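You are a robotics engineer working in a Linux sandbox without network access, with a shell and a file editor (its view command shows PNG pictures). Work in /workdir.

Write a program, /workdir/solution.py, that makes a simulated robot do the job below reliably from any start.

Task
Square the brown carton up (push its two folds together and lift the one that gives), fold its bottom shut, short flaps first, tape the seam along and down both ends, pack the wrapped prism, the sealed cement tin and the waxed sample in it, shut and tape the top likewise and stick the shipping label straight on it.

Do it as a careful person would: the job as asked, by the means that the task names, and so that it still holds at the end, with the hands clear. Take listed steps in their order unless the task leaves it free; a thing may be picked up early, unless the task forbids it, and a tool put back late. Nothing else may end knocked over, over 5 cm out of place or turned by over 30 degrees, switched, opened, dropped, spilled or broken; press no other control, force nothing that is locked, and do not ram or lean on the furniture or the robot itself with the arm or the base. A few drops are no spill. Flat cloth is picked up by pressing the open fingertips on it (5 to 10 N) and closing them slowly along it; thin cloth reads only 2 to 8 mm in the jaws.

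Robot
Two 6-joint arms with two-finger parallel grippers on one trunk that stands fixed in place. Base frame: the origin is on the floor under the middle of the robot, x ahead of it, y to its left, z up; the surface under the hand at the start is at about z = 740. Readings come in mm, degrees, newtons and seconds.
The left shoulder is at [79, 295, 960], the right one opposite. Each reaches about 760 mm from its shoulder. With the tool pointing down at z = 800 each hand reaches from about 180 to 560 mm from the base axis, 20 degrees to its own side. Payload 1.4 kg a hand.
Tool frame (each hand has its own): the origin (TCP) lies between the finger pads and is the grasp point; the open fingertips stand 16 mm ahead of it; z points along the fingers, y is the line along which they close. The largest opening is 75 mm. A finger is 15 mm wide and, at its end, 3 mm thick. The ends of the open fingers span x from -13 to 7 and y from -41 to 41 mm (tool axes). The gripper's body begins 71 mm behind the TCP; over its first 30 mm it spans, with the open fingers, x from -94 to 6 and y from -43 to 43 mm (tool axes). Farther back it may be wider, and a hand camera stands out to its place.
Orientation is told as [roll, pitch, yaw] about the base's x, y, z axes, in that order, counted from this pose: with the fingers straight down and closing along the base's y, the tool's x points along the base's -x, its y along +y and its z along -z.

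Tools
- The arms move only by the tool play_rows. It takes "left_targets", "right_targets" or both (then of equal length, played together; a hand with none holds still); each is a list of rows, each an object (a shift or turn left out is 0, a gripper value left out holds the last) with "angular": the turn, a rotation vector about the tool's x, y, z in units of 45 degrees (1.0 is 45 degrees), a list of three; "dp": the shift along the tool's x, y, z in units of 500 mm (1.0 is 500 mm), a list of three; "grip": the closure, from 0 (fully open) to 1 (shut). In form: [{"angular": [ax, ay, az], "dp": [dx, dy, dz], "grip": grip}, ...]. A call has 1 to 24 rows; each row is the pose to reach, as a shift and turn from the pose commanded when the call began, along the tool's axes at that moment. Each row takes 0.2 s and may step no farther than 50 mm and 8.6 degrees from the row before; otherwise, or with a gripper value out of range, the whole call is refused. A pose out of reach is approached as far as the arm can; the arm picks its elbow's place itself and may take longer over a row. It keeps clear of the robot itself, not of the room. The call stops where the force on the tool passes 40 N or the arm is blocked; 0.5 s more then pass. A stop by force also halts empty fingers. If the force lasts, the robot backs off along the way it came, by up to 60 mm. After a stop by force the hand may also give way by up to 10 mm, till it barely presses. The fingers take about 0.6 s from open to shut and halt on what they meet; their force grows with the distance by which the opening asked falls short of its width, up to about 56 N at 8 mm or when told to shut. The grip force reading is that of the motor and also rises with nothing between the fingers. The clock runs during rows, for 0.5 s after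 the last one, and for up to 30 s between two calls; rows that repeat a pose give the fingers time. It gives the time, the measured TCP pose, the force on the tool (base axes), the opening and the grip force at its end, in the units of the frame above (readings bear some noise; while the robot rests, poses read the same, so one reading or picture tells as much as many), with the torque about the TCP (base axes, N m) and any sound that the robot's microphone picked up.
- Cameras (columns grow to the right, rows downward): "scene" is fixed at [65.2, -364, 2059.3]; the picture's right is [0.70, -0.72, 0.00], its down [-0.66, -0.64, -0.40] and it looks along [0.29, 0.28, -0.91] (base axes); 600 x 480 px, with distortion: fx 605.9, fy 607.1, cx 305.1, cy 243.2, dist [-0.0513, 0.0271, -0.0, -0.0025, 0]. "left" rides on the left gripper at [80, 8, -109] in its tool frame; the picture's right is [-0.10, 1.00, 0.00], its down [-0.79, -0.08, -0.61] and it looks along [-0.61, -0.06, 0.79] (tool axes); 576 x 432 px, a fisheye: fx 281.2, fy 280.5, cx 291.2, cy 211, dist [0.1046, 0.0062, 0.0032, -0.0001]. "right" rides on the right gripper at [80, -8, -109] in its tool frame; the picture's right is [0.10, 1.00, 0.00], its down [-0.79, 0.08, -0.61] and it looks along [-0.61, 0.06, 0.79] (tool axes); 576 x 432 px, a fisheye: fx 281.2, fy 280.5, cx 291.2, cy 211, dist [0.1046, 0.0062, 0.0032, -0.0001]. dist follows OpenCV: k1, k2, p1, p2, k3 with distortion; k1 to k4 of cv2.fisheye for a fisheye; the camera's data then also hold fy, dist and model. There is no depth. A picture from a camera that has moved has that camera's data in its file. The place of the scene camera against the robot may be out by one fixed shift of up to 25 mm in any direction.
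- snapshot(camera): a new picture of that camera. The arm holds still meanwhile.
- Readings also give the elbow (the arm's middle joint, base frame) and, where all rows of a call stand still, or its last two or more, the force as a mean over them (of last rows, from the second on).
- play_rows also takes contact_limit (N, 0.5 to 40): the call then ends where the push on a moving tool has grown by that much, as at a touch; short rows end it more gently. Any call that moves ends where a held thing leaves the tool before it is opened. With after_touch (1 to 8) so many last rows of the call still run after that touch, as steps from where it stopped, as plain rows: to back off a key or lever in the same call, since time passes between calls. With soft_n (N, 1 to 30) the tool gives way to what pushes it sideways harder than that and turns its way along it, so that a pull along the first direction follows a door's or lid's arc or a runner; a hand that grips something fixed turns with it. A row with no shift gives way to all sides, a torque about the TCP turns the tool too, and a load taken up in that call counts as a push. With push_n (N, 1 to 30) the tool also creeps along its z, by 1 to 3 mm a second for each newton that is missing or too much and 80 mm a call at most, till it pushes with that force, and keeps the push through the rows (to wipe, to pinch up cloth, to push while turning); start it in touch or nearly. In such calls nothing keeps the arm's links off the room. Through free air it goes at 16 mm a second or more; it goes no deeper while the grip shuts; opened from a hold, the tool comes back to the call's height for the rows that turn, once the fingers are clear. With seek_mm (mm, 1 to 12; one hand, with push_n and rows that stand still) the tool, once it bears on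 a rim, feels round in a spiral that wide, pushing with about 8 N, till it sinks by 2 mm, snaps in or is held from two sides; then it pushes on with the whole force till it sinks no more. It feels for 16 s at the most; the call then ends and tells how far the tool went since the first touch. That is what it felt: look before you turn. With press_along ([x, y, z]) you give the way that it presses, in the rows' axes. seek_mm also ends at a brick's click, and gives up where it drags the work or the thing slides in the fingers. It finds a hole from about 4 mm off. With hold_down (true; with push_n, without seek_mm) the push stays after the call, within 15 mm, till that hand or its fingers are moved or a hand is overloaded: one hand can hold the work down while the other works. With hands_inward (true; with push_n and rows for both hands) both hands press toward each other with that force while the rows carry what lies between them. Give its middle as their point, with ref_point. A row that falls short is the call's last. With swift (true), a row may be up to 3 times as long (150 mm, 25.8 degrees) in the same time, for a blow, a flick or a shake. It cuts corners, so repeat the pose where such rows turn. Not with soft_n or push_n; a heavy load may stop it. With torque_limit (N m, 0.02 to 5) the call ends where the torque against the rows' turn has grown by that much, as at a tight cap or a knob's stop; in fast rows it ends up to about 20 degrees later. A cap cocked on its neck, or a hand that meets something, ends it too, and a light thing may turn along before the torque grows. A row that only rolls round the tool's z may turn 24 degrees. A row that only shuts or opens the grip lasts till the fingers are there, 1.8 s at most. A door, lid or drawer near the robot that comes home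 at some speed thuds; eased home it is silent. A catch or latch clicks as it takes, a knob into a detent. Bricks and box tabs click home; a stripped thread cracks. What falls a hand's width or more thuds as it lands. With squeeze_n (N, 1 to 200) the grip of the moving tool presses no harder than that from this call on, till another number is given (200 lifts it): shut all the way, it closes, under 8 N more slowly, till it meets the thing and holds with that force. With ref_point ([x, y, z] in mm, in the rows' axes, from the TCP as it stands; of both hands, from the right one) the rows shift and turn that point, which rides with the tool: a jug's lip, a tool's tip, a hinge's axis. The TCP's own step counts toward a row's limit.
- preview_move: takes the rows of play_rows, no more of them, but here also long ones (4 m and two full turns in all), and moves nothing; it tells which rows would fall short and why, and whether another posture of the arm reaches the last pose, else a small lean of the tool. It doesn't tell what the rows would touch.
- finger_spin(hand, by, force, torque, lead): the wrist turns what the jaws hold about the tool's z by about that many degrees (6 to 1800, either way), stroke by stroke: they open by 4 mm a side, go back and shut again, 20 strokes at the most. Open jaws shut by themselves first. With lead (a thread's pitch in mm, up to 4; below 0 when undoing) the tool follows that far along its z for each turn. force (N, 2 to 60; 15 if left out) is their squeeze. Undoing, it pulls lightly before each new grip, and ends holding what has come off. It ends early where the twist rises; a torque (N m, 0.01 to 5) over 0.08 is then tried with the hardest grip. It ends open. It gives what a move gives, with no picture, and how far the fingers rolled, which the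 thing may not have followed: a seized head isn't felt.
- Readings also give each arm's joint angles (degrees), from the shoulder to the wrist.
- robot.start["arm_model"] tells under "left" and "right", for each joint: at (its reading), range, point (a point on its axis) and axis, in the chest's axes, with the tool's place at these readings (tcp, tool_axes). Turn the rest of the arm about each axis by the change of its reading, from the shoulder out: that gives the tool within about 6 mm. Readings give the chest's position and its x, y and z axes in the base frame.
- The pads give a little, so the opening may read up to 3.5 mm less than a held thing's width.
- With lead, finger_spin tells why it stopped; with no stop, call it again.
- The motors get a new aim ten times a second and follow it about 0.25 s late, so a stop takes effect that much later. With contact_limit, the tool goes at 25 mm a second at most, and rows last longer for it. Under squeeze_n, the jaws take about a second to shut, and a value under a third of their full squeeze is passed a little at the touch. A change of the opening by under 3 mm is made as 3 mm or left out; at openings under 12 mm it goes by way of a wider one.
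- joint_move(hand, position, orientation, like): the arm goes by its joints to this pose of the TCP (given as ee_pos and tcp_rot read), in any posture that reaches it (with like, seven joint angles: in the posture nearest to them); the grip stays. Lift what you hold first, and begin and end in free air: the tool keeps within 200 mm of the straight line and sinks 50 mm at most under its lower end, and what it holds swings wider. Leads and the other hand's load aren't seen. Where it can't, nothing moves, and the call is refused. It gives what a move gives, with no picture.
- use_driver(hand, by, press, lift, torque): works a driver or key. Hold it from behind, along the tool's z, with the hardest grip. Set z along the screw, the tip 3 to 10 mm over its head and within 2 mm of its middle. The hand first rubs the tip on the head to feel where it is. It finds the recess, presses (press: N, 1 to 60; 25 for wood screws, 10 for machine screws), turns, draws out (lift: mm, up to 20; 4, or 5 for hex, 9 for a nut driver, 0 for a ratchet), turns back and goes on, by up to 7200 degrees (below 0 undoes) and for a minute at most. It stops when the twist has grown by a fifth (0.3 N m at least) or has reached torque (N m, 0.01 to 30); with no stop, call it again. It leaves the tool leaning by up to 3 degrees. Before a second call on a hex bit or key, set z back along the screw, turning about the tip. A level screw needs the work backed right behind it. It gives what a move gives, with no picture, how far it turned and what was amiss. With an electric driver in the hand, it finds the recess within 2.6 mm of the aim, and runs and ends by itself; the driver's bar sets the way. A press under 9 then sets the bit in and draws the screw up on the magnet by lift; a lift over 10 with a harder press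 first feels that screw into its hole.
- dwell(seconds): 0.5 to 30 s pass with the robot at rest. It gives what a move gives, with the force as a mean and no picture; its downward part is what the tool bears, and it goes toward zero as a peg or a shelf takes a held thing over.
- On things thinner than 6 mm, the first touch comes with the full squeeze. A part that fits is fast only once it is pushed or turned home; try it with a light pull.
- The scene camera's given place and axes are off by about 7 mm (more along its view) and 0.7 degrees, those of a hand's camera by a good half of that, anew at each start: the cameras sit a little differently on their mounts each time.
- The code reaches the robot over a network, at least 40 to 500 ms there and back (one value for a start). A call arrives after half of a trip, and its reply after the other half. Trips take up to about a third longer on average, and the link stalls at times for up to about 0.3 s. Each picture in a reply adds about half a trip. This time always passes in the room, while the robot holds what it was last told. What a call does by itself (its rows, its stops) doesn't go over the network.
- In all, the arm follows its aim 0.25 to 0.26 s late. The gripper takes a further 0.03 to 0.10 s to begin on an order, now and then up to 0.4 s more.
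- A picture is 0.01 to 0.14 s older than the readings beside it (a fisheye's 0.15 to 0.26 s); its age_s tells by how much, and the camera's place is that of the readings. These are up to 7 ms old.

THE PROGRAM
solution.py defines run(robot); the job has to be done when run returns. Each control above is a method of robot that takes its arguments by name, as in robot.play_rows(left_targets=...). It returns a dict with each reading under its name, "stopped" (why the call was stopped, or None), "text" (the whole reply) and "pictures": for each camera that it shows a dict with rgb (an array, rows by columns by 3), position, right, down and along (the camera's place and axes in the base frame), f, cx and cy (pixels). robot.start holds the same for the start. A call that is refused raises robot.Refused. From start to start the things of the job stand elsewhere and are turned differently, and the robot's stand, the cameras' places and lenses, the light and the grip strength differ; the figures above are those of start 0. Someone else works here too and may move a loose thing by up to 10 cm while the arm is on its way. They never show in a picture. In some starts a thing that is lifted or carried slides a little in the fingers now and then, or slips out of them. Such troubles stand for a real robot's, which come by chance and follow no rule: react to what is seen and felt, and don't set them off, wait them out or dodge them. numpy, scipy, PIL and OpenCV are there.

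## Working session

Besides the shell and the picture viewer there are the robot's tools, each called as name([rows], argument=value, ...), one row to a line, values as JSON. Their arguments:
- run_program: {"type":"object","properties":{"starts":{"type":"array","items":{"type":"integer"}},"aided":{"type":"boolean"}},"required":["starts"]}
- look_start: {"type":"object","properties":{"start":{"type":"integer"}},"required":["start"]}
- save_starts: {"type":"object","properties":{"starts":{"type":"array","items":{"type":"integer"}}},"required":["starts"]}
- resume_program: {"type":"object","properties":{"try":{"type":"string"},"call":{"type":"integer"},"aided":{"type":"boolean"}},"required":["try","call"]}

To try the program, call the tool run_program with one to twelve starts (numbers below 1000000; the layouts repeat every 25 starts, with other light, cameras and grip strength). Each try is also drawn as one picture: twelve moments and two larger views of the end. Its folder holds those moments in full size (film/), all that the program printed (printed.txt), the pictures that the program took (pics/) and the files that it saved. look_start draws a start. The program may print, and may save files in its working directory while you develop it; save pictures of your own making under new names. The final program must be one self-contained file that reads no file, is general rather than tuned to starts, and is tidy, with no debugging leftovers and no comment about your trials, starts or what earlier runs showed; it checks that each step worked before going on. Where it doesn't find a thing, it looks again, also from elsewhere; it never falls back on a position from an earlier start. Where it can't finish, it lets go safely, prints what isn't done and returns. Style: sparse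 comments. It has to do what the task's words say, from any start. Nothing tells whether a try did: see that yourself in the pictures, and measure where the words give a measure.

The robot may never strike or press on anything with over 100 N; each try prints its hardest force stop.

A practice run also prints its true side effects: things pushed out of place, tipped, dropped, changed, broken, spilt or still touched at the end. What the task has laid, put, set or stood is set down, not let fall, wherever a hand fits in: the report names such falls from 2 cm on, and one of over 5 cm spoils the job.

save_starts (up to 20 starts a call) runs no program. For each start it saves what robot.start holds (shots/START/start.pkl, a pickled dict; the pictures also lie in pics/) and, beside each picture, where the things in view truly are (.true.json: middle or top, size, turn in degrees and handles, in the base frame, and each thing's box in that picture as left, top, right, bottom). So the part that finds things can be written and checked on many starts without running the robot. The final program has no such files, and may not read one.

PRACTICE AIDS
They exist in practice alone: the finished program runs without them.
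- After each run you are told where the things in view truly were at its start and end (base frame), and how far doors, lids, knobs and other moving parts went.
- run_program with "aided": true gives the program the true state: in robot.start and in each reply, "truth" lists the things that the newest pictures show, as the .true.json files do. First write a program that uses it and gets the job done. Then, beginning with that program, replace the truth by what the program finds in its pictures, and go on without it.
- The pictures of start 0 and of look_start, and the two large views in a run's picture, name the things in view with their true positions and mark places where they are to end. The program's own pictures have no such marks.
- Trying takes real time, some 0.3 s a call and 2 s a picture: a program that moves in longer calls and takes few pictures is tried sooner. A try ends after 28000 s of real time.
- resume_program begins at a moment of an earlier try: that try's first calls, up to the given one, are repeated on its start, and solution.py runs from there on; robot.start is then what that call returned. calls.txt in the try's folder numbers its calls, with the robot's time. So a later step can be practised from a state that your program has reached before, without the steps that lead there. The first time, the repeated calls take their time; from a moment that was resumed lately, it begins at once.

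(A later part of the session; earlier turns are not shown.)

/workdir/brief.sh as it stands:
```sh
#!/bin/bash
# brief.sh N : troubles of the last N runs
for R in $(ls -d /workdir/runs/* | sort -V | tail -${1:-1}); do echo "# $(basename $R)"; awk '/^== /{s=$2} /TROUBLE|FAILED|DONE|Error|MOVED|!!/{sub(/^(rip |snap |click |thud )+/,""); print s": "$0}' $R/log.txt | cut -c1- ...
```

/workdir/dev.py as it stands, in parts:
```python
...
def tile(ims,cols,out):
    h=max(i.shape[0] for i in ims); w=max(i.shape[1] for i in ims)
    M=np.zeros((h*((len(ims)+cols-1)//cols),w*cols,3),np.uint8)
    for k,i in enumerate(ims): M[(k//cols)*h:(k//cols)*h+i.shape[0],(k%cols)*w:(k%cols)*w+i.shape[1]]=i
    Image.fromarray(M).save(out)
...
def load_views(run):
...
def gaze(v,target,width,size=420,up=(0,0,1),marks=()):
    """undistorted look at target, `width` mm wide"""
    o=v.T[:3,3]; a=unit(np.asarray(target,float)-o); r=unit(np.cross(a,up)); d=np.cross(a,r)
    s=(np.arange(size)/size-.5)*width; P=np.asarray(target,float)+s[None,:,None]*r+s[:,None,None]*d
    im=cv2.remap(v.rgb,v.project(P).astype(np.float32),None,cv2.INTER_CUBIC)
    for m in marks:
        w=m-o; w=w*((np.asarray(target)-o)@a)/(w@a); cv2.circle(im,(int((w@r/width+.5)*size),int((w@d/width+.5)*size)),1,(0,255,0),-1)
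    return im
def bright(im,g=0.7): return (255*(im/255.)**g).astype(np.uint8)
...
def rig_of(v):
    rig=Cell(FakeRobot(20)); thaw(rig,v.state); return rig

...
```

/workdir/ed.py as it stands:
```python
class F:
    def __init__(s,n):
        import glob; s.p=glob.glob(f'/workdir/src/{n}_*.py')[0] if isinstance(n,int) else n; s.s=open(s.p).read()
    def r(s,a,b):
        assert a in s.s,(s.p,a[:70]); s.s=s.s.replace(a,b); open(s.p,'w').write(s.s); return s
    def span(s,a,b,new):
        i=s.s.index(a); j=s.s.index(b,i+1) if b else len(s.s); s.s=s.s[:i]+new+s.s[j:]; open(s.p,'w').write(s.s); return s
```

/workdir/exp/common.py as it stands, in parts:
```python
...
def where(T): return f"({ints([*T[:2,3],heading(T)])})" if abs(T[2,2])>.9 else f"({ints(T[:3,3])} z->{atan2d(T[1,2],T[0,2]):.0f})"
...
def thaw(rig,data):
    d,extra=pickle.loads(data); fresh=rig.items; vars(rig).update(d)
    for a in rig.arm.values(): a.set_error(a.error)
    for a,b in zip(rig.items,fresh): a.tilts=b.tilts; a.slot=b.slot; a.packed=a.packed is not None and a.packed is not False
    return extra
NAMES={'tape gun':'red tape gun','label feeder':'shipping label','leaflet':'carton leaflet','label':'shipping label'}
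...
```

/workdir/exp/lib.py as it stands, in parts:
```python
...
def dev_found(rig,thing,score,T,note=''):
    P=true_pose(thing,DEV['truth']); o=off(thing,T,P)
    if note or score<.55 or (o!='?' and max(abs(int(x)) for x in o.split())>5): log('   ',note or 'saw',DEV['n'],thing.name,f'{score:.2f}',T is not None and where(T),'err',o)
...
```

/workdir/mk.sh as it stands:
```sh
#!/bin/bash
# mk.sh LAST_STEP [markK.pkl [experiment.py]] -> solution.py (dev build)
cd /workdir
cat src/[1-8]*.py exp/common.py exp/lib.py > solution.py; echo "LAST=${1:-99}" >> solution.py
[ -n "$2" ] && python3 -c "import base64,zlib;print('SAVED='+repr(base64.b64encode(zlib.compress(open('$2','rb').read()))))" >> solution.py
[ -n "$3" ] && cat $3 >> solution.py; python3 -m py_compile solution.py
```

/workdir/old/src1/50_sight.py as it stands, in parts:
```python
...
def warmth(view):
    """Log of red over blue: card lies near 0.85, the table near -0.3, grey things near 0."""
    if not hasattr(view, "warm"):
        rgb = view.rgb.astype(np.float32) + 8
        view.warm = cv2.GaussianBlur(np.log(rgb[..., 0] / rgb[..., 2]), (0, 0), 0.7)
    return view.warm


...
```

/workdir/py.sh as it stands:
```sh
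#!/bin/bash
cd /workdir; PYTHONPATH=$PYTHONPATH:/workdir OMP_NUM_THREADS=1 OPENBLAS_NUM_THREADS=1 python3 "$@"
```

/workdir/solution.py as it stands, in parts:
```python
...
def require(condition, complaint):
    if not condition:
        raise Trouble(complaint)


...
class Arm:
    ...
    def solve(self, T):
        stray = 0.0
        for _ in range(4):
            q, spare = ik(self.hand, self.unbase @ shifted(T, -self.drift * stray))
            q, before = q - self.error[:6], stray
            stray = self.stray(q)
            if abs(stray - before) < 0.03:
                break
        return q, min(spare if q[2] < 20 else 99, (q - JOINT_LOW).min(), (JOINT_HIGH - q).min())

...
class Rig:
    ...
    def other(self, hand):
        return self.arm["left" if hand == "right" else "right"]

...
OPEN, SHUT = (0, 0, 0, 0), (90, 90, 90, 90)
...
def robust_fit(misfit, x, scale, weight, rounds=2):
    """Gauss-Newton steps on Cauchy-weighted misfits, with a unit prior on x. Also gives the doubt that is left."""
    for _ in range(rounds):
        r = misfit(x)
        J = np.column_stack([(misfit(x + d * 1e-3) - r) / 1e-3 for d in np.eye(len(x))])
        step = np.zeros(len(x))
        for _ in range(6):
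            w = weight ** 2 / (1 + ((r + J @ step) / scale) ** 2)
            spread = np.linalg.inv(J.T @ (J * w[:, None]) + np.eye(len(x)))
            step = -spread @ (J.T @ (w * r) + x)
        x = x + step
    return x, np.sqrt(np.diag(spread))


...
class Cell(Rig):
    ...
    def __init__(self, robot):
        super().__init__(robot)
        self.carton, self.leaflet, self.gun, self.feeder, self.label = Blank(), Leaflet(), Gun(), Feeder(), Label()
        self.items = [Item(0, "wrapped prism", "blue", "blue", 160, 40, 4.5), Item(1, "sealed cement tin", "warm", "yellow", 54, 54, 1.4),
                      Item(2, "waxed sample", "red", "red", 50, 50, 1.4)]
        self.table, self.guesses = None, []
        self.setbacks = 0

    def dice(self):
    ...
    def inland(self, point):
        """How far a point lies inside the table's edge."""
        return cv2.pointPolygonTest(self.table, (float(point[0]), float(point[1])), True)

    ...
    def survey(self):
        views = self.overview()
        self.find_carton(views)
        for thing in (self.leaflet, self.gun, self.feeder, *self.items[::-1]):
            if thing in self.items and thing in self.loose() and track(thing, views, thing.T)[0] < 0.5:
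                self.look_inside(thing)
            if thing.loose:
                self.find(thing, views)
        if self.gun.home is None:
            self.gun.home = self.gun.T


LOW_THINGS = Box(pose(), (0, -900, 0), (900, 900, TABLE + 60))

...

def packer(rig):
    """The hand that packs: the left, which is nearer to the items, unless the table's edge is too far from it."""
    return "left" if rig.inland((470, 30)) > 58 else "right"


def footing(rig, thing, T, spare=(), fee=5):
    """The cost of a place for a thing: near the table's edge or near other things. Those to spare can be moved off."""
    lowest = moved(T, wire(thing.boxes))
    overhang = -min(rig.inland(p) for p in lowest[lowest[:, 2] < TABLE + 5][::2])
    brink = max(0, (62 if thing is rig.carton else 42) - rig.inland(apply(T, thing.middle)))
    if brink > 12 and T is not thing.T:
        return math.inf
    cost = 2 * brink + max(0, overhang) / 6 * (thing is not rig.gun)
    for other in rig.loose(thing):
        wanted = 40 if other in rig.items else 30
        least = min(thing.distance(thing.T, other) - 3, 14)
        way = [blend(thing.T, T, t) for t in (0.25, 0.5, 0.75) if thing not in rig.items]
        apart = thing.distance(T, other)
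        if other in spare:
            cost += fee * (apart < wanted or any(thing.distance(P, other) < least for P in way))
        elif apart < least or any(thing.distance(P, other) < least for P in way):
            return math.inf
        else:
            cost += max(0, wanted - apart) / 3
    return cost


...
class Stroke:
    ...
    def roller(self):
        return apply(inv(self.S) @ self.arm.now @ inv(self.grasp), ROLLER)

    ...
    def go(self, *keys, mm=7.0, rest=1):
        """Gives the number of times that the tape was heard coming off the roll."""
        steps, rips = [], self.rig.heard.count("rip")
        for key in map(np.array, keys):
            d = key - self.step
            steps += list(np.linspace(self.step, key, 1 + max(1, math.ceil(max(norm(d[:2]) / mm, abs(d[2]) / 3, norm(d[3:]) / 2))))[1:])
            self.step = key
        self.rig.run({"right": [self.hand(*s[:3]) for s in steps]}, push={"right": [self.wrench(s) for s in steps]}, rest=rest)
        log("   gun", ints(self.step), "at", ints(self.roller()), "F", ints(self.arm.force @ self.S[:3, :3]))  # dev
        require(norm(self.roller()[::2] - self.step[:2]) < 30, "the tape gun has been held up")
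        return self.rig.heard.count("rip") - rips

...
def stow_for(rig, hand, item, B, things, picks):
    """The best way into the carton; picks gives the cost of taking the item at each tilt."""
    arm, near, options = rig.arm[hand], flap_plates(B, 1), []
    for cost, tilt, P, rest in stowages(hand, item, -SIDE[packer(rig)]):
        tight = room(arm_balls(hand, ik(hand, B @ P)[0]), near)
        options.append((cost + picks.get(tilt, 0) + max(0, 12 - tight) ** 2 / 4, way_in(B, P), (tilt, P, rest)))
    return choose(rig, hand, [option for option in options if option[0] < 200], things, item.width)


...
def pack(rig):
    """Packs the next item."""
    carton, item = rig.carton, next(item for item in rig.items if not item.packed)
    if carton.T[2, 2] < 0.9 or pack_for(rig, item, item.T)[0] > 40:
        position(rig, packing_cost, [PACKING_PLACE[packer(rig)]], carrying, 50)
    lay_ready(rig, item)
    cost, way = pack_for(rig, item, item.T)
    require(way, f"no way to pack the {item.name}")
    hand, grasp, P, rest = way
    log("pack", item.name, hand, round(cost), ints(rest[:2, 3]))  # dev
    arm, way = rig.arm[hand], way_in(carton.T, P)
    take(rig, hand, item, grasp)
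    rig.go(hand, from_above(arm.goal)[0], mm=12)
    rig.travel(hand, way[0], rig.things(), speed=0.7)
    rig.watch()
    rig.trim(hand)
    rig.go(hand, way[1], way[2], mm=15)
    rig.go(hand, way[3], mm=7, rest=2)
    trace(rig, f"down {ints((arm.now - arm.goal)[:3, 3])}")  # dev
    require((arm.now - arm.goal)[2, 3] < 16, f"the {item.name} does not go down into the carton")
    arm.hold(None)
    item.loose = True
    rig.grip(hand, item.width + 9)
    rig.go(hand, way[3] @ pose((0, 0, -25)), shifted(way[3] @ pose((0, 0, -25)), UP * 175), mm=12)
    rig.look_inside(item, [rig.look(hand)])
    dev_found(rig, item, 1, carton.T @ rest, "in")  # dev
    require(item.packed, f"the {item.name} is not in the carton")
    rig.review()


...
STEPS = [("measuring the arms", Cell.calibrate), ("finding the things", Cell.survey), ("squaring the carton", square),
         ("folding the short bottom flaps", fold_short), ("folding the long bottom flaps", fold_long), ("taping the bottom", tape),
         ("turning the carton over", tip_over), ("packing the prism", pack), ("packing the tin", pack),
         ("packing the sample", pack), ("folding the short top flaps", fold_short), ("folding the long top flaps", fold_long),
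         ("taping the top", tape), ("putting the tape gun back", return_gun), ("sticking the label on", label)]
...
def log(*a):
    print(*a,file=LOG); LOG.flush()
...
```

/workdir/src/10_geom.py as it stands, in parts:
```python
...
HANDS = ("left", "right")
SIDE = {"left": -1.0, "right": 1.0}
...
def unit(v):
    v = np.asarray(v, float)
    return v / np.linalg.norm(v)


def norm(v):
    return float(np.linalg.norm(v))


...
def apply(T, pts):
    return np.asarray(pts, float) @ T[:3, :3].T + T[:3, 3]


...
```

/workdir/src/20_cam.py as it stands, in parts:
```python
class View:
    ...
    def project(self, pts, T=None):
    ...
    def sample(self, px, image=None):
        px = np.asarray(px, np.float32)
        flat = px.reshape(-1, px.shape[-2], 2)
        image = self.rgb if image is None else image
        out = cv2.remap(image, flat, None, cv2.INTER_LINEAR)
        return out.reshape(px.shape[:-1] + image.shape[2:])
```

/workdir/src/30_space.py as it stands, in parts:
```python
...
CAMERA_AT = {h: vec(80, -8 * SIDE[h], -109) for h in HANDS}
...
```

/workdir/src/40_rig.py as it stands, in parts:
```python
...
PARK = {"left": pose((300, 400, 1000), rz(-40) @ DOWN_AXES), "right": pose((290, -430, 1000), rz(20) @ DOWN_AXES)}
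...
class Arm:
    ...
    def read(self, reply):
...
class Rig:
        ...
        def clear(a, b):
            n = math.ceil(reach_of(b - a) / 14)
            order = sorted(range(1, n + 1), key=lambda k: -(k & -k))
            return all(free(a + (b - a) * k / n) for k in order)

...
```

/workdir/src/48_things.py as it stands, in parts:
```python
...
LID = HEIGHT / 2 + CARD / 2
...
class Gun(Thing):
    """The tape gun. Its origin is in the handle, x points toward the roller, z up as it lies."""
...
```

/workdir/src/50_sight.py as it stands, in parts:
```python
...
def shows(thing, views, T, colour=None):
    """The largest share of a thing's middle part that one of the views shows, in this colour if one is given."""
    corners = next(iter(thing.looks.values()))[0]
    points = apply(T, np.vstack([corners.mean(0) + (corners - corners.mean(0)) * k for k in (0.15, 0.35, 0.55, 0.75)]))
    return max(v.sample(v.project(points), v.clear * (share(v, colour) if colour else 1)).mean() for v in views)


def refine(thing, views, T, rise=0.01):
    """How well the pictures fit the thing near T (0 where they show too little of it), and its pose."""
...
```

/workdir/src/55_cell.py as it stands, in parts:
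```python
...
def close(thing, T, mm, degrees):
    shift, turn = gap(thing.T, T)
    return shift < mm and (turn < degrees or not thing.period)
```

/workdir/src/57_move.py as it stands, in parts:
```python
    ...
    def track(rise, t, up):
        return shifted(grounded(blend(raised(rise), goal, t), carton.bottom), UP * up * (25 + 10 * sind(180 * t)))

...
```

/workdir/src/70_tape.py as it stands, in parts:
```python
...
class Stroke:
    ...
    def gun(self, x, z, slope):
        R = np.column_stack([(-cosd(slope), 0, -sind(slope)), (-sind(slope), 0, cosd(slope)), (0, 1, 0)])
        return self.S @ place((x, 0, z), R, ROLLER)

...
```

run_program(starts=[0,1,5,6], aided=true)

```text
start 0: the program ran to its end; ended at 1334 s after 634 calls; force stops 0; side effects: none; picture: runs/108_start0/film.png
truly, at the start (base frame, mm): brown carton middle [457.0, -84.0, 742.0], turned -80.0 degrees; wrapped prism middle [268.0, 143.0, 760.0], turned -57.0 degrees; brown carton inside top [414.0, -92.0, 818.0], turned -80.0 degrees; sealed cement tin middle [394.0, 126.0, 760.0], turned 29.0 degrees; waxed sample middle [397.0, 215.0, 760.0], turned 58.0 degrees; shipping label middle [517.0, 155.0, 815.0], turned -80.0 degrees; brown carton left bottom flap middle [368.0, -64.0, 748.0], turned to 0.0 degrees (shut 90.0, open 0.0); brown carton front bottom flap middle [370.0, -99.0, 742.0], turned to 0.0 degrees (shut 90.0, open 0.0); brown carton left wall middle [451.0, -49.0, 748.0], turned to 2.0 degrees (shut 90.0, open 0.0); label feeder middle [542.0, 160.0, 777.0], turned -80.0 degrees; brown carton back bottom flap middle [396.0, -247.0, 751.0], turned to 0.0 degrees (shut 90.0, open 0.0); brown carton left top flap middle [535.0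, -35.0, 748.0], turned to 0.0 degrees (shut 90.0, open 0.0); brown carton back wall middle [484.0, -232.0, 751.0], turned to 178.0 degrees (shut 90.0, open 0.0); brown carton front top flap middle [545.0, -68.0, 742.0], turned to 0.0 degrees (shut 90.0, open 0.0); brown carton back top flap middle [571.0, -216.0, 751.0], turned to 0.0 degrees (shut 90.0, open 0.0)
truly, at the end (base frame, mm): brown carton middle [482.0, -242.0, 792.0], turned 131.0 degrees; shipping label middle [561.0, -172.0, 845.0], turned -139.0 degrees; brown carton front top flap middle [511.0, -218.0, 843.0], turned to 90.2 degrees (shut 90.0, open 0.0); red tape gun middle [542.0, -470.0, 769.0], turned 19.0 degrees; brown carton left top flap middle [588.0, -248.0, 839.0], turned to 90.0 degrees (shut 90.0, open 0.0); brown carton right top flap middle [492.0, -136.0, 839.0], turned to 90.0 degrees (shut 90.0, open 0.0); label feeder middle [542.0, 160.0, 777.0], turned -80.0 degrees; brown carton left wall middle [613.0, -277.0, 792.0], turned to 89.8 degrees (shut 90.0, open 0.0); brown carton back top flap middle [569.0, -167.0, 843.0], turned to 90.3 degrees (shut 90.0, open 0.0); brown carton right wall middle [467.0, -107.0, 792.0], turned to 89.8 degrees (shut 90.0, open 0.0)
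truly, parts that move: brown carton left bottom flap turns from 90 (shut) to 0 (open) degrees: 0 at the start, 0 to 137.2 on the way, 89.7 at the end; brown carton front bottom flap turns from 90 (shut) to 0 (open) degrees: 0 at the start, -0.4 to 90.3 on the way, 90 at the end; brown carton left wall turns from 90 (shut) to 0 (open) degrees: 2 at the start, 2 to 135 on the way, 89.8 at the end; brown carton back bottom flap turns from 90 (shut) to 0 (open) degrees: 0 at the start, -1.8 to 90.3 on the way, 90 at the end; brown carton left top flap turns from 90 (shut) to 0 (open) degrees: 0 at the start, 0 to 122 on the way, 90 at the end; brown carton back wall turns from 90 (shut) to 0 (open) degrees: 178 at the start, 45 to 178 on the way, 90.2 at the end; brown carton front top flap turns from 90 (shut) to 0 (open) degrees: 0 at the start, -1.5 to 90.3 on the way, 90.2 at the end; brown carton back top flap turns from 90 (shut) to 0 (open) degrees: 0 at the start, -1.1 to 90.3 on the way, 90.3 at the end
setback: found elsewhere than expected: tape gun
setback: found elsewhere than expected: tape gun
setback: found elsewhere than expected: tape gun
setback: found elsewhere than expected: wrapped prism
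setback: found elsewhere than expected: tape gun

start 1: the program ran to its end; ended at 395 s after 188 calls; force stops 0; side effects: none; picture: runs/108_start1/film.png
truly, at the start (base frame, mm): brown carton middle [452.0, -197.0, 742.0], turned -128.0 degrees; wrapped prism middle [388.0, 146.0, 760.0], turned -131.0 degrees; brown carton inside top [417.0, -170.0, 818.0], turned -128.0 degrees; sealed cement tin middle [510.0, 254.0, 760.0], turned -74.0 degrees; waxed sample middle [395.0, 23.0, 760.0], turned 71.0 degrees; shipping label middle [610.0, 38.0, 815.0], turned -104.0 degrees; brown carton front bottom flap middle [382.0, -143.0, 742.0], turned to 0.0 degrees (shut 90.0, open 0.0); brown carton left bottom flap middle [406.0, -117.0, 748.0], turned to 0.0 degrees (shut 90.0, open 0.0); brown carton back bottom flap middle [290.0, -262.0, 751.0], turned to 0.0 degrees (shut 90.0, open 0.0); brown carton right bottom flap middle [272.0, -292.0, 744.0], turned to -0.0 degrees (shut 90.0, open 0.0); brown carton left wall middle [474.0, -169.0, 748.0], turned to 2.0 degrees (shut 90.0, open 0.0); label feeder middle [636.0, 32.0, 777.0], turned -104.0 degrees; brown carton back wall middle [361.0, -316.0, 751.0], turned to 178.0 degrees (shut 90.0, open 0.0); brown carton left top flap middle [541.0, -221.0, 748.0], turned to 0.0 degrees (shut 90.0, open 0.0); brown carton front top flap middle [522.0, -251.0, 742.0], turned to 0.0 degrees (shut 90.0, open 0.0); brown carton back top flap middle [431.0, -370.0, 751.0], turned to 0.0 degrees (shut 90.0, open 0.0)
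truly, at the end (base frame, mm): brown carton middle [299.0, -15.0, 866.0], turned -79.0 degrees; wrapped prism middle [432.0, 316.0, 760.0], turned -125.0 degrees; brown carton inside top [374.0, 1.0, 911.0], turned -79.0 degrees; sealed cement tin middle [510.0, 254.0, 760.0], turned -74.0 degrees; waxed sample middle [352.0, 376.0, 760.0], turned 75.0 degrees; shipping label middle [610.0, 38.0, 815.0], turned -104.0 degrees; red tape gun middle [449.0, -491.0, 769.0], turned 6.0 degrees; brown carton left wall middle [353.0, 108.0, 866.0], turned to 88.2 degrees (shut 90.0, open 0.0); brown carton left bottom flap middle [359.0, 71.0, 919.0], turned to 80.7 degrees (shut 90.0, open 0.0); brown carton right wall middle [397.0, -111.0, 866.0], turned to 88.2 degrees (shut 90.0, open 0.0); brown carton right bottom flap middle [390.0, -74.0, 918.0], turned to 83.3 degrees (shut 90.0, open 0.0); brown carton right top flap middle [397.0, -111.0, 782.0], turned to 0.0 degrees (shut 90.0, open 0.0); brown carton front bottom flap middle [299.0, -15.0, 955.0], turned to 0.1 degrees (shut 90.0, open 0.0); brown carton back bottom flap middle [451.0, 12.0, 955.0], turned to -0.4 degrees (shut 90.0, open 0.0); brown carton back wall middle [450.0, 12.0, 866.0], turned to 91.8 degrees (shut 90.0, open 0.0)
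truly, parts that move: brown carton front bottom flap turns from 90 (shut) to 0 (open) degrees: 0 at the start, 0 to 0.1 on the way, 0.1 at the end; brown carton left bottom flap turns from 90 (shut) to 0 (open) degrees: 0 at the start, 0 to 133.8 on the way, 80.7 at the end; brown carton back bottom flap turns from 90 (shut) to 0 (open) degrees: 0 at the start, -1.1 to 0 on the way, -0.4 at the end; brown carton right bottom flap turns from 90 (shut) to 0 (open) degrees: -0 at the start, -0 to 137.8 on the way, 83.3 at the end; brown carton left wall turns from 90 (shut) to 0 (open) degrees: 2 at the start, 2 to 135 on the way, 88.2 at the end; brown carton back wall turns from 90 (shut) to 0 (open) degrees: 178 at the start, 45 to 178 on the way, 91.8 at the end; brown carton left top flap turns from 90 (shut) to 0 (open) degrees: 0 at the start, 0 to 4.2 on the way, 1.2 at the end; brown carton front top flap turns from 90 (shut) to 0 (open) degrees: 0 at the start, 0 to 1.1 on the way, 0.1 at the end
setback: found elsewhere than expected: tape gun
setback: found elsewhere than expected: tape gun
setback: found elsewhere than expected: tape gun
setback: found elsewhere than expected: tape gun

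start 5: the program ran to its end; ended at 1083 s after 513 calls; force stops 0; side effects: none; picture: runs/108_start5/film.png
truly, at the start (base frame, mm): brown carton middle [491.0, -299.0, 742.0], turned -88.0 degrees; wrapped prism middle [420.0, -4.0, 760.0], turned 77.0 degrees; brown carton inside top [446.0, -301.0, 818.0], turned -88.0 degrees; sealed cement tin middle [653.0, 60.0, 760.0], turned 56.0 degrees; waxed sample middle [522.0, -10.0, 760.0], turned 73.0 degrees; shipping label middle [639.0, -114.0, 815.0], turned -91.0 degrees; brown carton left bottom flap middle [405.0, -267.0, 748.0], turned to 0.0 degrees (shut 90.0, open 0.0); brown carton front bottom flap middle [402.0, -303.0, 742.0], turned to 0.0 degrees (shut 90.0, open 0.0); brown carton left wall middle [489.0, -264.0, 748.0], turned to 2.0 degrees (shut 90.0, open 0.0); brown carton back bottom flap middle [408.0, -452.0, 751.0], turned to 0.0 degrees (shut 90.0, open 0.0); brown carton left top flap middle [574.0, -261.0, 748.0], turned to 0.0 degrees (shut 90.0, open 0.0); brown carton front top flap middle [580.0, -296.0, 742.0], turned to 0.0 degrees (shut 90.0, open 0.0); brown carton back wall middle [497.0, -449.0, 751.0], turned to 178.0 degrees (shut 90.0, open 0.0); brown carton back top flap middle [585.0, -445.0, 751.0], turned to 0.0 degrees (shut 90.0, open 0.0); label feeder middle [665.0, -114.0, 777.0], turned -91.0 degrees
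truly, at the end (base frame, mm): brown carton middle [353.0, 115.0, 792.0], turned 84.0 degrees; wrapped prism middle [589.0, 209.0, 760.0], turned 128.0 degrees; brown carton inside top [430.0, 107.0, 748.0], turned 84.0 degrees; sealed cement tin middle [653.0, 60.0, 760.0], turned 56.0 degrees; waxed sample middle [420.0, -390.0, 760.0], turned 32.0 degrees; shipping label middle [639.0, -114.0, 815.0], turned -91.0 degrees; brown carton right top flap middle [441.0, 218.0, 877.0], turned to 1.1 degrees (shut 90.0, open 0.0); red tape gun middle [419.0, -596.0, 769.0], turned 46.0 degrees; brown carton right wall middle [442.0, 219.0, 792.0], turned to 89.3 degrees (shut 90.0, open 0.0); brown carton front top flap middle [353.0, 115.0, 881.0], turned to -0.4 degrees (shut 90.0, open 0.0); brown carton right bottom flap middle [438.0, 181.0, 746.0], turned to 89.9 degrees (shut 90.0, open 0.0); brown carton back top flap middle [506.0, 100.0, 881.0], turned to 0.3 degrees (shut 90.0, open 0.0); brown carton front bottom flap middle [391.0, 111.0, 742.0], turned to 90.2 degrees (shut 90.0, open 0.0); brown carton back wall middle [506.0, 100.0, 792.0], turned to 90.7 degrees (shut 90.0, open 0.0); brown carton back bottom flap middle [468.0, 104.0, 742.0], turned to 90.2 degrees (shut 90.0, open 0.0); brown carton left top flap middle [418.0, -3.0, 877.0], turned to 0.6 degrees (shut 90.0, open 0.0)
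truly, parts that move: brown carton left bottom flap turns from 90 (shut) to 0 (open) degrees: 0 at the start, 0 to 138.6 on the way, 89.9 at the end; brown carton front bottom flap turns from 90 (shut) to 0 (open) degrees: 0 at the start, -2.6 to 90.3 on the way, 90.2 at the end; brown carton left wall turns from 90 (shut) to 0 (open) degrees: 2 at the start, 2 to 135 on the way, 89.3 at the end; brown carton back bottom flap turns from 90 (shut) to 0 (open) degrees: 0 at the start, -2.5 to 90.3 on the way, 90.2 at the end; brown carton left top flap turns from 90 (shut) to 0 (open) degrees: 0 at the start, 0 to 0.6 on the way, 0.6 at the end; brown carton front top flap turns from 90 (shut) to 0 (open) degrees: 0 at the start, -1.4 to 1.9 on the way, -0.4 at the end; brown carton back wall turns from 90 (shut) to 0 (open) degrees: 178 at the start, 45 to 178 on the way, 90.7 at the end; brown carton back top flap turns from 90 (shut) to 0 (open) degrees: 0 at the start, -0.2 to 1.1 on the way, 0.3 at the end
setback: the waxed sample is not in the jaws
setback: the tape does not reach down an end
setback: the tape does not reach down an end
setback: no way to pack the wrapped prism
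setback: no way to pack the wrapped prism
setback: no way to pack the wrapped prism
setback: no way to pack the wrapped prism

start 6: the program ran to its end; ended at 1404 s after 681 calls; force stops 1, the hardest at 40 N; side effects: none; picture: runs/108_start6/film.png
truly, at the start (base frame, mm): brown carton middle [435.0, 46.0, 742.0], turned -89.0 degrees; wrapped prism middle [249.0, 324.0, 760.0], turned -54.0 degrees; brown carton inside top [391.0, 45.0, 818.0], turned -89.0 degrees; sealed cement tin middle [411.0, 239.0, 760.0], turned -78.0 degrees; waxed sample middle [366.0, 375.0, 760.0], turned -167.0 degrees; shipping label middle [483.0, 333.0, 815.0], turned -67.0 degrees; brown carton left bottom flap middle [350.0, 79.0, 748.0], turned to 0.0 degrees (shut 90.0, open 0.0); brown carton front bottom flap middle [346.0, 44.0, 742.0], turned to 0.0 degrees (shut 90.0, open 0.0); brown carton back bottom flap middle [349.0, -106.0, 751.0], turned to 0.0 degrees (shut 90.0, open 0.0); brown carton left wall middle [435.0, 81.0, 748.0], turned to 2.0 degrees (shut 90.0, open 0.0); label feeder middle [507.0, 344.0, 777.0], turned -67.0 degrees; brown carton back wall middle [438.0, -104.0, 751.0], turned to 178.0 degrees (shut 90.0, open 0.0); brown carton left top flap middle [520.0, 82.0, 748.0], turned to 0.0 degrees (shut 90.0, open 0.0); brown carton front top flap middle [524.0, 47.0, 742.0], turned to 0.0 degrees (shut 90.0, open 0.0); brown carton back top flap middle [527.0, -103.0, 751.0], turned to 0.0 degrees (shut 90.0, open 0.0)
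truly, at the end (base frame, mm): brown carton middle [465.0, -191.0, 792.0], turned 103.0 degrees; shipping label middle [483.0, 333.0, 815.0], turned -67.0 degrees; label feeder middle [507.0, 344.0, 777.0], turned -67.0 degrees; brown carton front top flap middle [502.0, -182.0, 843.0], turned to 90.3 degrees (shut 90.0, open 0.0); brown carton left top flap middle [556.0, -243.0, 839.0], turned to 90.0 degrees (shut 90.0, open 0.0); brown carton left wall middle [566.0, -280.0, 792.0], turned to 88.9 degrees (shut 90.0, open 0.0); red tape gun middle [595.0, -362.0, 769.0], turned 54.0 degrees; brown carton back top flap middle [577.0, -161.0, 843.0], turned to 90.3 degrees (shut 90.0, open 0.0); brown carton right top flap middle [523.0, -100.0, 839.0], turned to 90.0 degrees (shut 90.0, open 0.0)
truly, parts that move: brown carton left bottom flap turns from 90 (shut) to 0 (open) degrees: 0 at the start, 0 to 139.7 on the way, 89.8 at the end; brown carton front bottom flap turns from 90 (shut) to 0 (open) degrees: 0 at the start, -0.5 to 90.3 on the way, 90 at the end; brown carton back bottom flap turns from 90 (shut) to 0 (open) degrees: 0 at the start, -0.9 to 90.3 on the way, 90 at the end; brown carton left wall turns from 90 (shut) to 0 (open) degrees: 2 at the start, 2 to 135 on the way, 88.9 at the end; brown carton back wall turns from 90 (shut) to 0 (open) degrees: 178 at the start, 45 to 178 on the way, 91.1 at the end; brown carton left top flap turns from 90 (shut) to 0 (open) degrees: 0 at the start, -1.2 to 126.9 on the way, 90 at the end; brown carton front top flap turns from 90 (shut) to 0 (open) degrees: 0 at the start, -1.5 to 90.3 on the way, 90.3 at the end; brown carton back top flap turns from 90 (shut) to 0 (open) degrees: 0 at the start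, -0.1 to 90.3 on the way, 90.3 at the end
setback: the tape does not reach down an end
setback: the tape gun has been held up
setback: the tape gun has been held up
setback: stopped in row 3 (right hand): the force on the tool passed its limit at 40 N (the readings are from after the stop); the commanded pose is now the measured one
setback: the tape gun is not where it was
```

```bash
cd /workdir && N=8 W=140 ./brief.sh 4; grep -h -E "tail|inside|  label" runs/108*/log.txt | cut -c1-90
```

```text
# 108_start0
4:     MOVED 157 tape gun 0.73 (464 -533 21) err ?
4: TROUBLE 157 found elsewhere than expected: tape gun ['fold_long', 'crease', 'take_flap', 'watch']
4:     MOVED 180 tape gun 0.74 (466 -533 22) err ?
4: TROUBLE 180 found elsewhere than expected: tape gun ['fold_long', 'crease', 'take_flap', 'watch']
4:     MOVED 193 tape gun 0.75 (464 -530 22) err ?
4: TROUBLE 193 found elsewhere than expected: tape gun ['fold_long', 'crease', 'take_flap', 'watch']
7:     MOVED 347 wrapped prism 0.84 (431 375 -47) err 1 -3 0 0
7: TROUBLE 347 found elsewhere than expected: wrapped prism ['pack', 'position', 'move', 'take_flap', 'watch']
# 108_start1
4:     MOVED 150 tape gun 0.90 (356 -551 5) err ?
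4: TROUBLE 150 found elsewhere than expected: tape gun ['fold_long', 'position', 'move', 'take_flap', 'watch']
4:     MOVED 161 tape gun 0.93 (355 -537 6) err ?
4: TROUBLE 161 found elsewhere than expected: tape gun ['fold_long', 'position', 'move', 'take_flap', 'watch']
4:     MOVED 172 tape gun 0.67 (358 -549 5) err ?
4: TROUBLE 172 found elsewhere than expected: tape gun ['fold_long', 'position', 'move', 'take_flap', 'watch']
4:     MOVED 183 tape gun 0.91 (359 -546 5) err ?
4: TROUBLE 183 found elsewhere than expected: tape gun ['fold_long', 'position', 'move', 'take_flap', 'watch']
# 108_start5
2: TROUBLE 61 the waxed sample is not in the jaws ['square', 'position', 'make_room', 'shift_item', 'take']
5:     MOVED 285 tape gun 0.75 (357 -671 45) err -1 2 0 0
5: TROUBLE 290 the tape does not reach down an end ['tape']
5: TROUBLE 360 the tape does not reach down an end ['tape']
7: TROUBLE 492 no way to pack the wrapped prism ['pack']
7: TROUBLE 498 no way to pack the wrapped prism ['pack']
7: TROUBLE 504 no way to pack the wrapped prism ['pack']
7: TROUBLE 510 no way to pack the wrapped prism ['pack']
# 108_start6
5: TROUBLE 242 the tape does not reach down an end ['tape']
12: TROUBLE 527 the tape gun has been held up ['tape', 'run_seam', 'go']
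12: TROUBLE 588 the tape gun has been held up ['tape', 'run_seam', 'go']
12: !! 658 ['stopped in row 3 (right hand): the force on the tool passed its limit at 40 N (the readings are from after the stop); the comma
12: TROUBLE 658 stopped in row 3 (right hand): the force on the tool passed its limit at 40 N (the readings are from after the stop); the co
12: TROUBLE 676 the tape gun is not where it was ['tape', 'ready_gun', 'turn_gun', 'take', 'sight']
12: FAILED taping the top
   tail 8 7 7 7 7 7 0 0 0 0
   inside wrapped prism None 3980
   inside sealed cement tin None 345
   inside waxed sample None 154
   inside waxed sample left 1621
   tail 5 5 4 4 5 5 5 4 4 8
   tail 2 2 2 2 2 2 5 5 4 5
   label 0.94 -2 29 52 1 true -1 29 52 -90
   tail 6 5 6 6 0 0 0 0
   tail 6 0 0 2 3 5 5 1 0 0
   tail 6 5 5 5 6 5 0 0 0 0
   tail 2 1 1 1 2 2 3 2 0
   tail 6 6 0 0 0 0
   tail 4 4 5 5 5 5 0 0 0
   tail 4 3 0 0 0 0
   tail 2 2 1 2 2 2 0 0 0 0
   tail 4 4 4 0 0 0 0
   tail 2 2 2 2 2 2 0 0 0 0
   inside wrapped prism None 3863
   inside sealed cement tin None 468
   inside waxed sample None 1693
```

```bash
cd /workdir; cat > /tmp/v.py <<'E'
exec(open('/workdir/dev.py').read())
ims=[]
for run,ns in(('108_start1',(149,150)),('108_start0',(156,))):
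    for v in load_views(run):
        if v.n in ns:
            rig=rig_of(v); s,T=track(rig.gun,[v],rig.gun.T); print(v.camera,where(rig.gun.T),round(shows(rig.gun,[v],rig.gun.T),2),round(refine(rig.gun,[v],rig.gun.T)[0],2),round(s,2),where(T))
            v.rgb=(v.rgb*(.6+.4*v.clear[...,None])).astype(np.uint8)
            ims.append(bright(gaze(v,apply(rig.gun.T,(60,0,0)),420,300,up=(1,0,.5),marks=apply(T,np.vstack(Gun.looks['red'])))))
for run,ns in(('108_start5',(290,360)),('108_start6',(242,))):
    for v in load_views(run):
        if v.n in ns:
            B=rig_of(v).carton.T; sg=SIDE[v.camera]; ims.append(bright(gaze(v,apply(B,(sg*113,0,10)),220,300,marks=apply(B,[(sg*113.5,0,LID-d) for d in (0,20,40,60)])))); print(v.camera)
tile(ims,3,'v/a.png')
E
./py.sh /tmp/v.py
```

```text
scene (354 -520 6) 0.0 0.0 0.0 (354 -520 6)
left (354 -520 6) 1.0 0.9 0.9 (356 -551 5)
scene (459 -517 19) 0.02 0.0 0.0 (459 -515 19)
right
right
right
```

View /workdir/v/a.png

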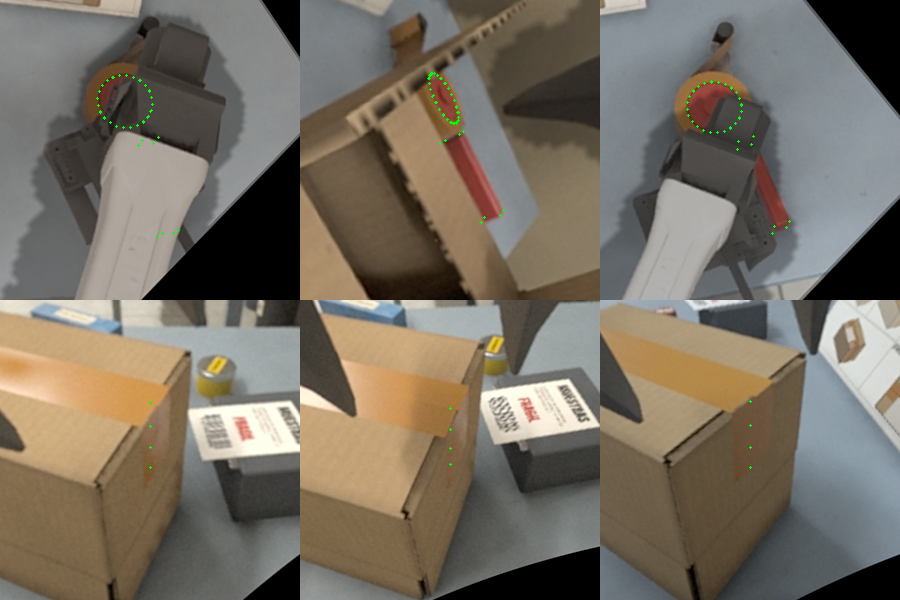

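```bash
cd /workdir && cat > /tmp/e.py <<'E'
from ed import F
F(55).span('''            if shows(thing, views, thing.T) > 0.35:''','''                    dev_found(self, thing, score, T, "MOVED")''','''            steep = [view for view in views if unit(view.T[:3, 3] - apply(thing.T, thing.middle))[2] > 0.6]
            if steep and shows(thing, steep, thing.T) > 0.35:
                score, T = track(thing, steep, thing.T)
                if score > 0.55 and not close(thing, T, 12 if thing is self.carton else 20, 7):
''')
F(70).r('''(warmth[:, :3].max(1) - np.median(warmth[:, 3:], 1) < 0.15).sum()
    return bare < 3''','''(np.abs(warmth[:, :3].T - np.median(warmth[:, 3:], 1)).max(0) < 0.09).sum()
    return bare < 4''')
E
./py.sh /tmp/e.py; cat > /tmp/v.py <<'E'
exec(open('/workdir/dev.py').read())
ims=[]
for run,ns in(('108_start5',(290,360)),('108_start6',(242,))):
    V=load_views(run)
    for n in ns:
        v=[v for v in V if v.n<n and v.camera=='left'][-1]
        B=rig_of(v).carton.T; sg=SIDE[v.camera]; ims.append(bright(gaze(v,apply(B,(sg*113,0,10)),220,280,marks=apply(B,[(sg*113.5,0,LID-d) for d in (0,20,40,60)]))))
tile(ims,3,'v/a.png')
E
./py.sh /tmp/v.py;  awk '/^== 12/{p=1} p{print} /TROUBLE/{if(p)exit}' runs/108_start6/log.txt | grep -v -E "follow|own|took" | cut -c1-110; grep -B3 "TROUBLE 61" runs/108_start5/log.txt | cut -c1-100; grep -E "^shift|ready|packing_c" runs/108_start5/log.txt | uniq | cut -c1-100
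```

```text
== 12 taping the top #489 t1027 cpu108 th 89 - - 90 -/- 88 45 -
position taping_cost (532 -115 -76) here 12
   pin -0 -6 #511 th 89 off 0 2 0 rot 0 0 0 - - - -/90 90 90 90
rip    gun -126 -60 92 6 0 at -121 0 -63 F -6 -3 -6
snap, rip, rip    gun -98 19 90 0 0 at -93 -2 17 F -1 -3 -4
rip, rip    gun -42 12 83 0 -7 at -44 3 9 F 0 0 2
   on #518 th 89 off 0 2 0 rot 0 0 0 - - - -/90 90 90 90
rip, rip, rip, rip    gun 90 12 42 0 -7 at 93 0 8 F -2 2 3
   held #523 th 89 off 0 2 0 rot 0 0 0 - - - -/90 90 90 90
   gun 128 -18 36 0 -1 at 127 -1 -18 F 0 1 -3
   gun 126 -20 36 -5 -1 at 119 4 -20 F 4 -1 -3
rip, rip, snap, rip    gun 114 -60 36 -6 -1 at 95 9 -56 F 4 0 -2
snap    gun 114 -60 60 -4 -1 at 78 11 -62 F 4 -1 -5
TROUBLE 527 the tape gun has been held up ['tape', 'run_seam', 'go']
shift waxed sample left (520 -10 -90) to (412 163 -128) 4
    own 57 waxed sample 0.64 (519 -7 -90) err 2 4 0 0
   took waxed sample 0.0
TROUBLE 61 the waxed sample is not in the jaws ['square', 'position', 'make_room', 'shift_item', 'ta
shift wrapped prism left (419 -5 -103) to (456 238 -38) 3
shift waxed sample left (520 -10 -90) to (412 163 -128) 4
shift waxed sample left (467 -32 -90) to (412 163 -128) 2
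position packing_cost (439 -148 853 z->152) here 999
shift wrapped prism left (458 232 -38) to (586 216 -53) 4
shift waxed sample right (410 159 -128) to (420 -386 -132) 4
position packing_cost (428 106 -96) here 70
   ready wrapped prism 999 False 999
position packing_cost (428 107 -96) here 70
   ready wrapped prism 999 False 999
position packing_cost (428 106 -96) here 70
   ready wrapped prism 999 False 999
position packing_cost (428 106 -96) here 70
   ready wrapped prism 999 False 999
```

View /workdir/v/a.png

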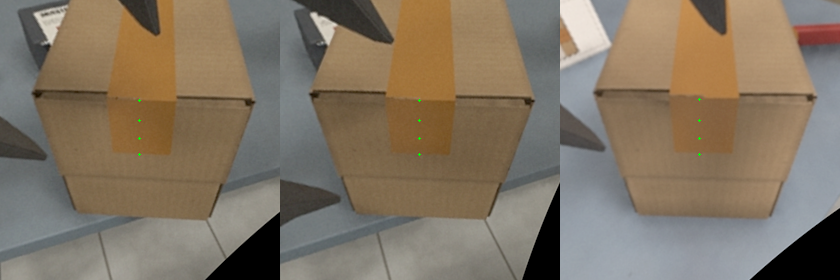

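```bash
cd /workdir && for r in 108_start0 108_start6 108_start5; do grep -E "   gun -?[0-9]" runs/$r/log.txt | sed -E 's/rip/r/g; s/snap/S/g; s/, //g' | awk '{s=($1=="gun")?"-":$1; printf "%s ",s} /gun 150/{print ""}'; echo; done; cat > /tmp/v.py <<'E'
exec(open('/workdir/dev.py').read())
V=load_views('108_start0'); v=[v for v in V if v.camera=='scene'][-1]; rig=rig_of(v); B=rig.carton.T
ims=[gaze(v,apply(rig.leaflet.T,(0,-20,130)),450,450),gaze(v,apply(B,(0,0,50)),300,450)]
tile(ims,2,'v/a.png')
E
./py.sh /tmp/v.py
```

```text
- rr rr rrrr - - r S - 
r Srr rr rrrr - - rSr S - 

- rr rr rrrr - - rr S - 
- rr rr rrrr - - r S - 
r Srr rr rrrr - - rrSr S r Srr rr rrrr - - rrSr S r rSrr rr rrrr - - rrSr S - 

- rr rr rrr - r r S - 
- rr rr rrr - - r S - 
- rr rrr rrr - r rr S - 
```

View /workdir/v/a.png

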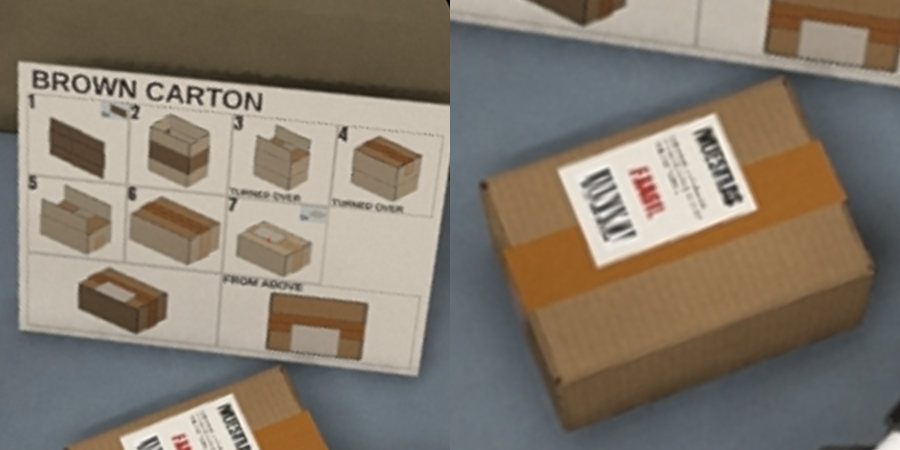

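```bash
cd /workdir && cat > /tmp/v.py <<'E'
exec(open('/workdir/dev.py').read())
V=load_views('108_start0'); ims=[]
for h in HANDS:
    c=[v for v in V if v.step==12 and v.camera==h and norm(v.T[:3,3]-apply(PARK[h],CAMERA_AT[h]))>40][-1]; B=rig_of(c).carton.T
    ims.append(bright(gaze(c,apply(B,(SIDE[h]*113,0,0)),170,330)))
L=rig_of(V[-1]).leaflet.T; p=apply(L,(-100,-70,50))
v=min((v for v in V if v.camera!='scene' and v.sample(v.project(p[None]),v.clear)[0]>.9 and v.step<3),key=lambda v:norm(v.T[:3,3]-p)); ims.append(gaze(v,apply(L,(-70,-50,85)),220,330))
tile(ims,3,'v/a.png')
E
./py.sh /tmp/v.py
```

```text
(no output)
```

View /workdir/v/a.png

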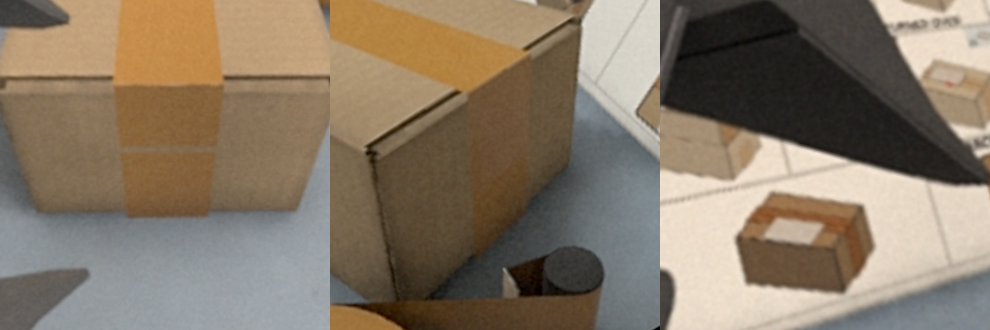

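```bash
cd /workdir && cat > /tmp/e.py <<'E'
from ed import F
F(57).span('def packer','def footing','').r('packer(rig)','rig.packer')
F(55).r('''            self.gun.home = self.gun.T
''','''            self.gun.home = self.gun.T
            self.packer = "left" if self.inland((450, 260)) > 45 else "right"
            self.tin_end = -SIDE[self.packer]
''').r('''        self.setbacks = 0
''','''        self.packer = self.tin_end = None
        self.setbacks = 0
''')
F(72).r('-SIDE[packer(rig)]','rig.tin_end').r('packer(rig)','rig.packer').r('''    require(way, f"no way to pack''','''    if not way:
        rig.packer = rig.other(rig.packer).hand
    require(way, f"no way to pack''')
F('exp/common.py').r('    return extra','''    if rig.packer is None and rig.gun.home is not None: rig.packer='left' if rig.inland((450,260))>45 else 'right'; rig.tin_end=-SIDE[rig.packer]
    return extra''')
F(70).r('''        require(norm(self.roller()[::2] - self.step[:2]) < 30, "the tape gun has been held up")''','''        behind, above = self.roller()[::2] - self.step[:2]
        require(abs(above) < 25 and abs(behind) < (80 if self.step[0] > 110 else 30), "the tape gun has been held up")''')
F(80).r('range(4):\n        try','range(6):\n        try')
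E
./py.sh /tmp/e.py; ./mk.sh 99; cat >> solution.py <<'E'
_tape=tape
def tape2(rig):
    global TAIL
    TAIL=40. if rig.carton.lower==OPEN and rig.gun.home[1,3]<-560 else 60.; log('TAIL',TAIL); _tape(rig)
STEPS[5]=(STEPS[5][0],tape2); STEPS[12]=(STEPS[12][0],tape2)
E
for s in 0 1 5 6; do cp runs/108_start$s/mark2.pkl lay/$s.pkl; done
```

```text
(no output)
```

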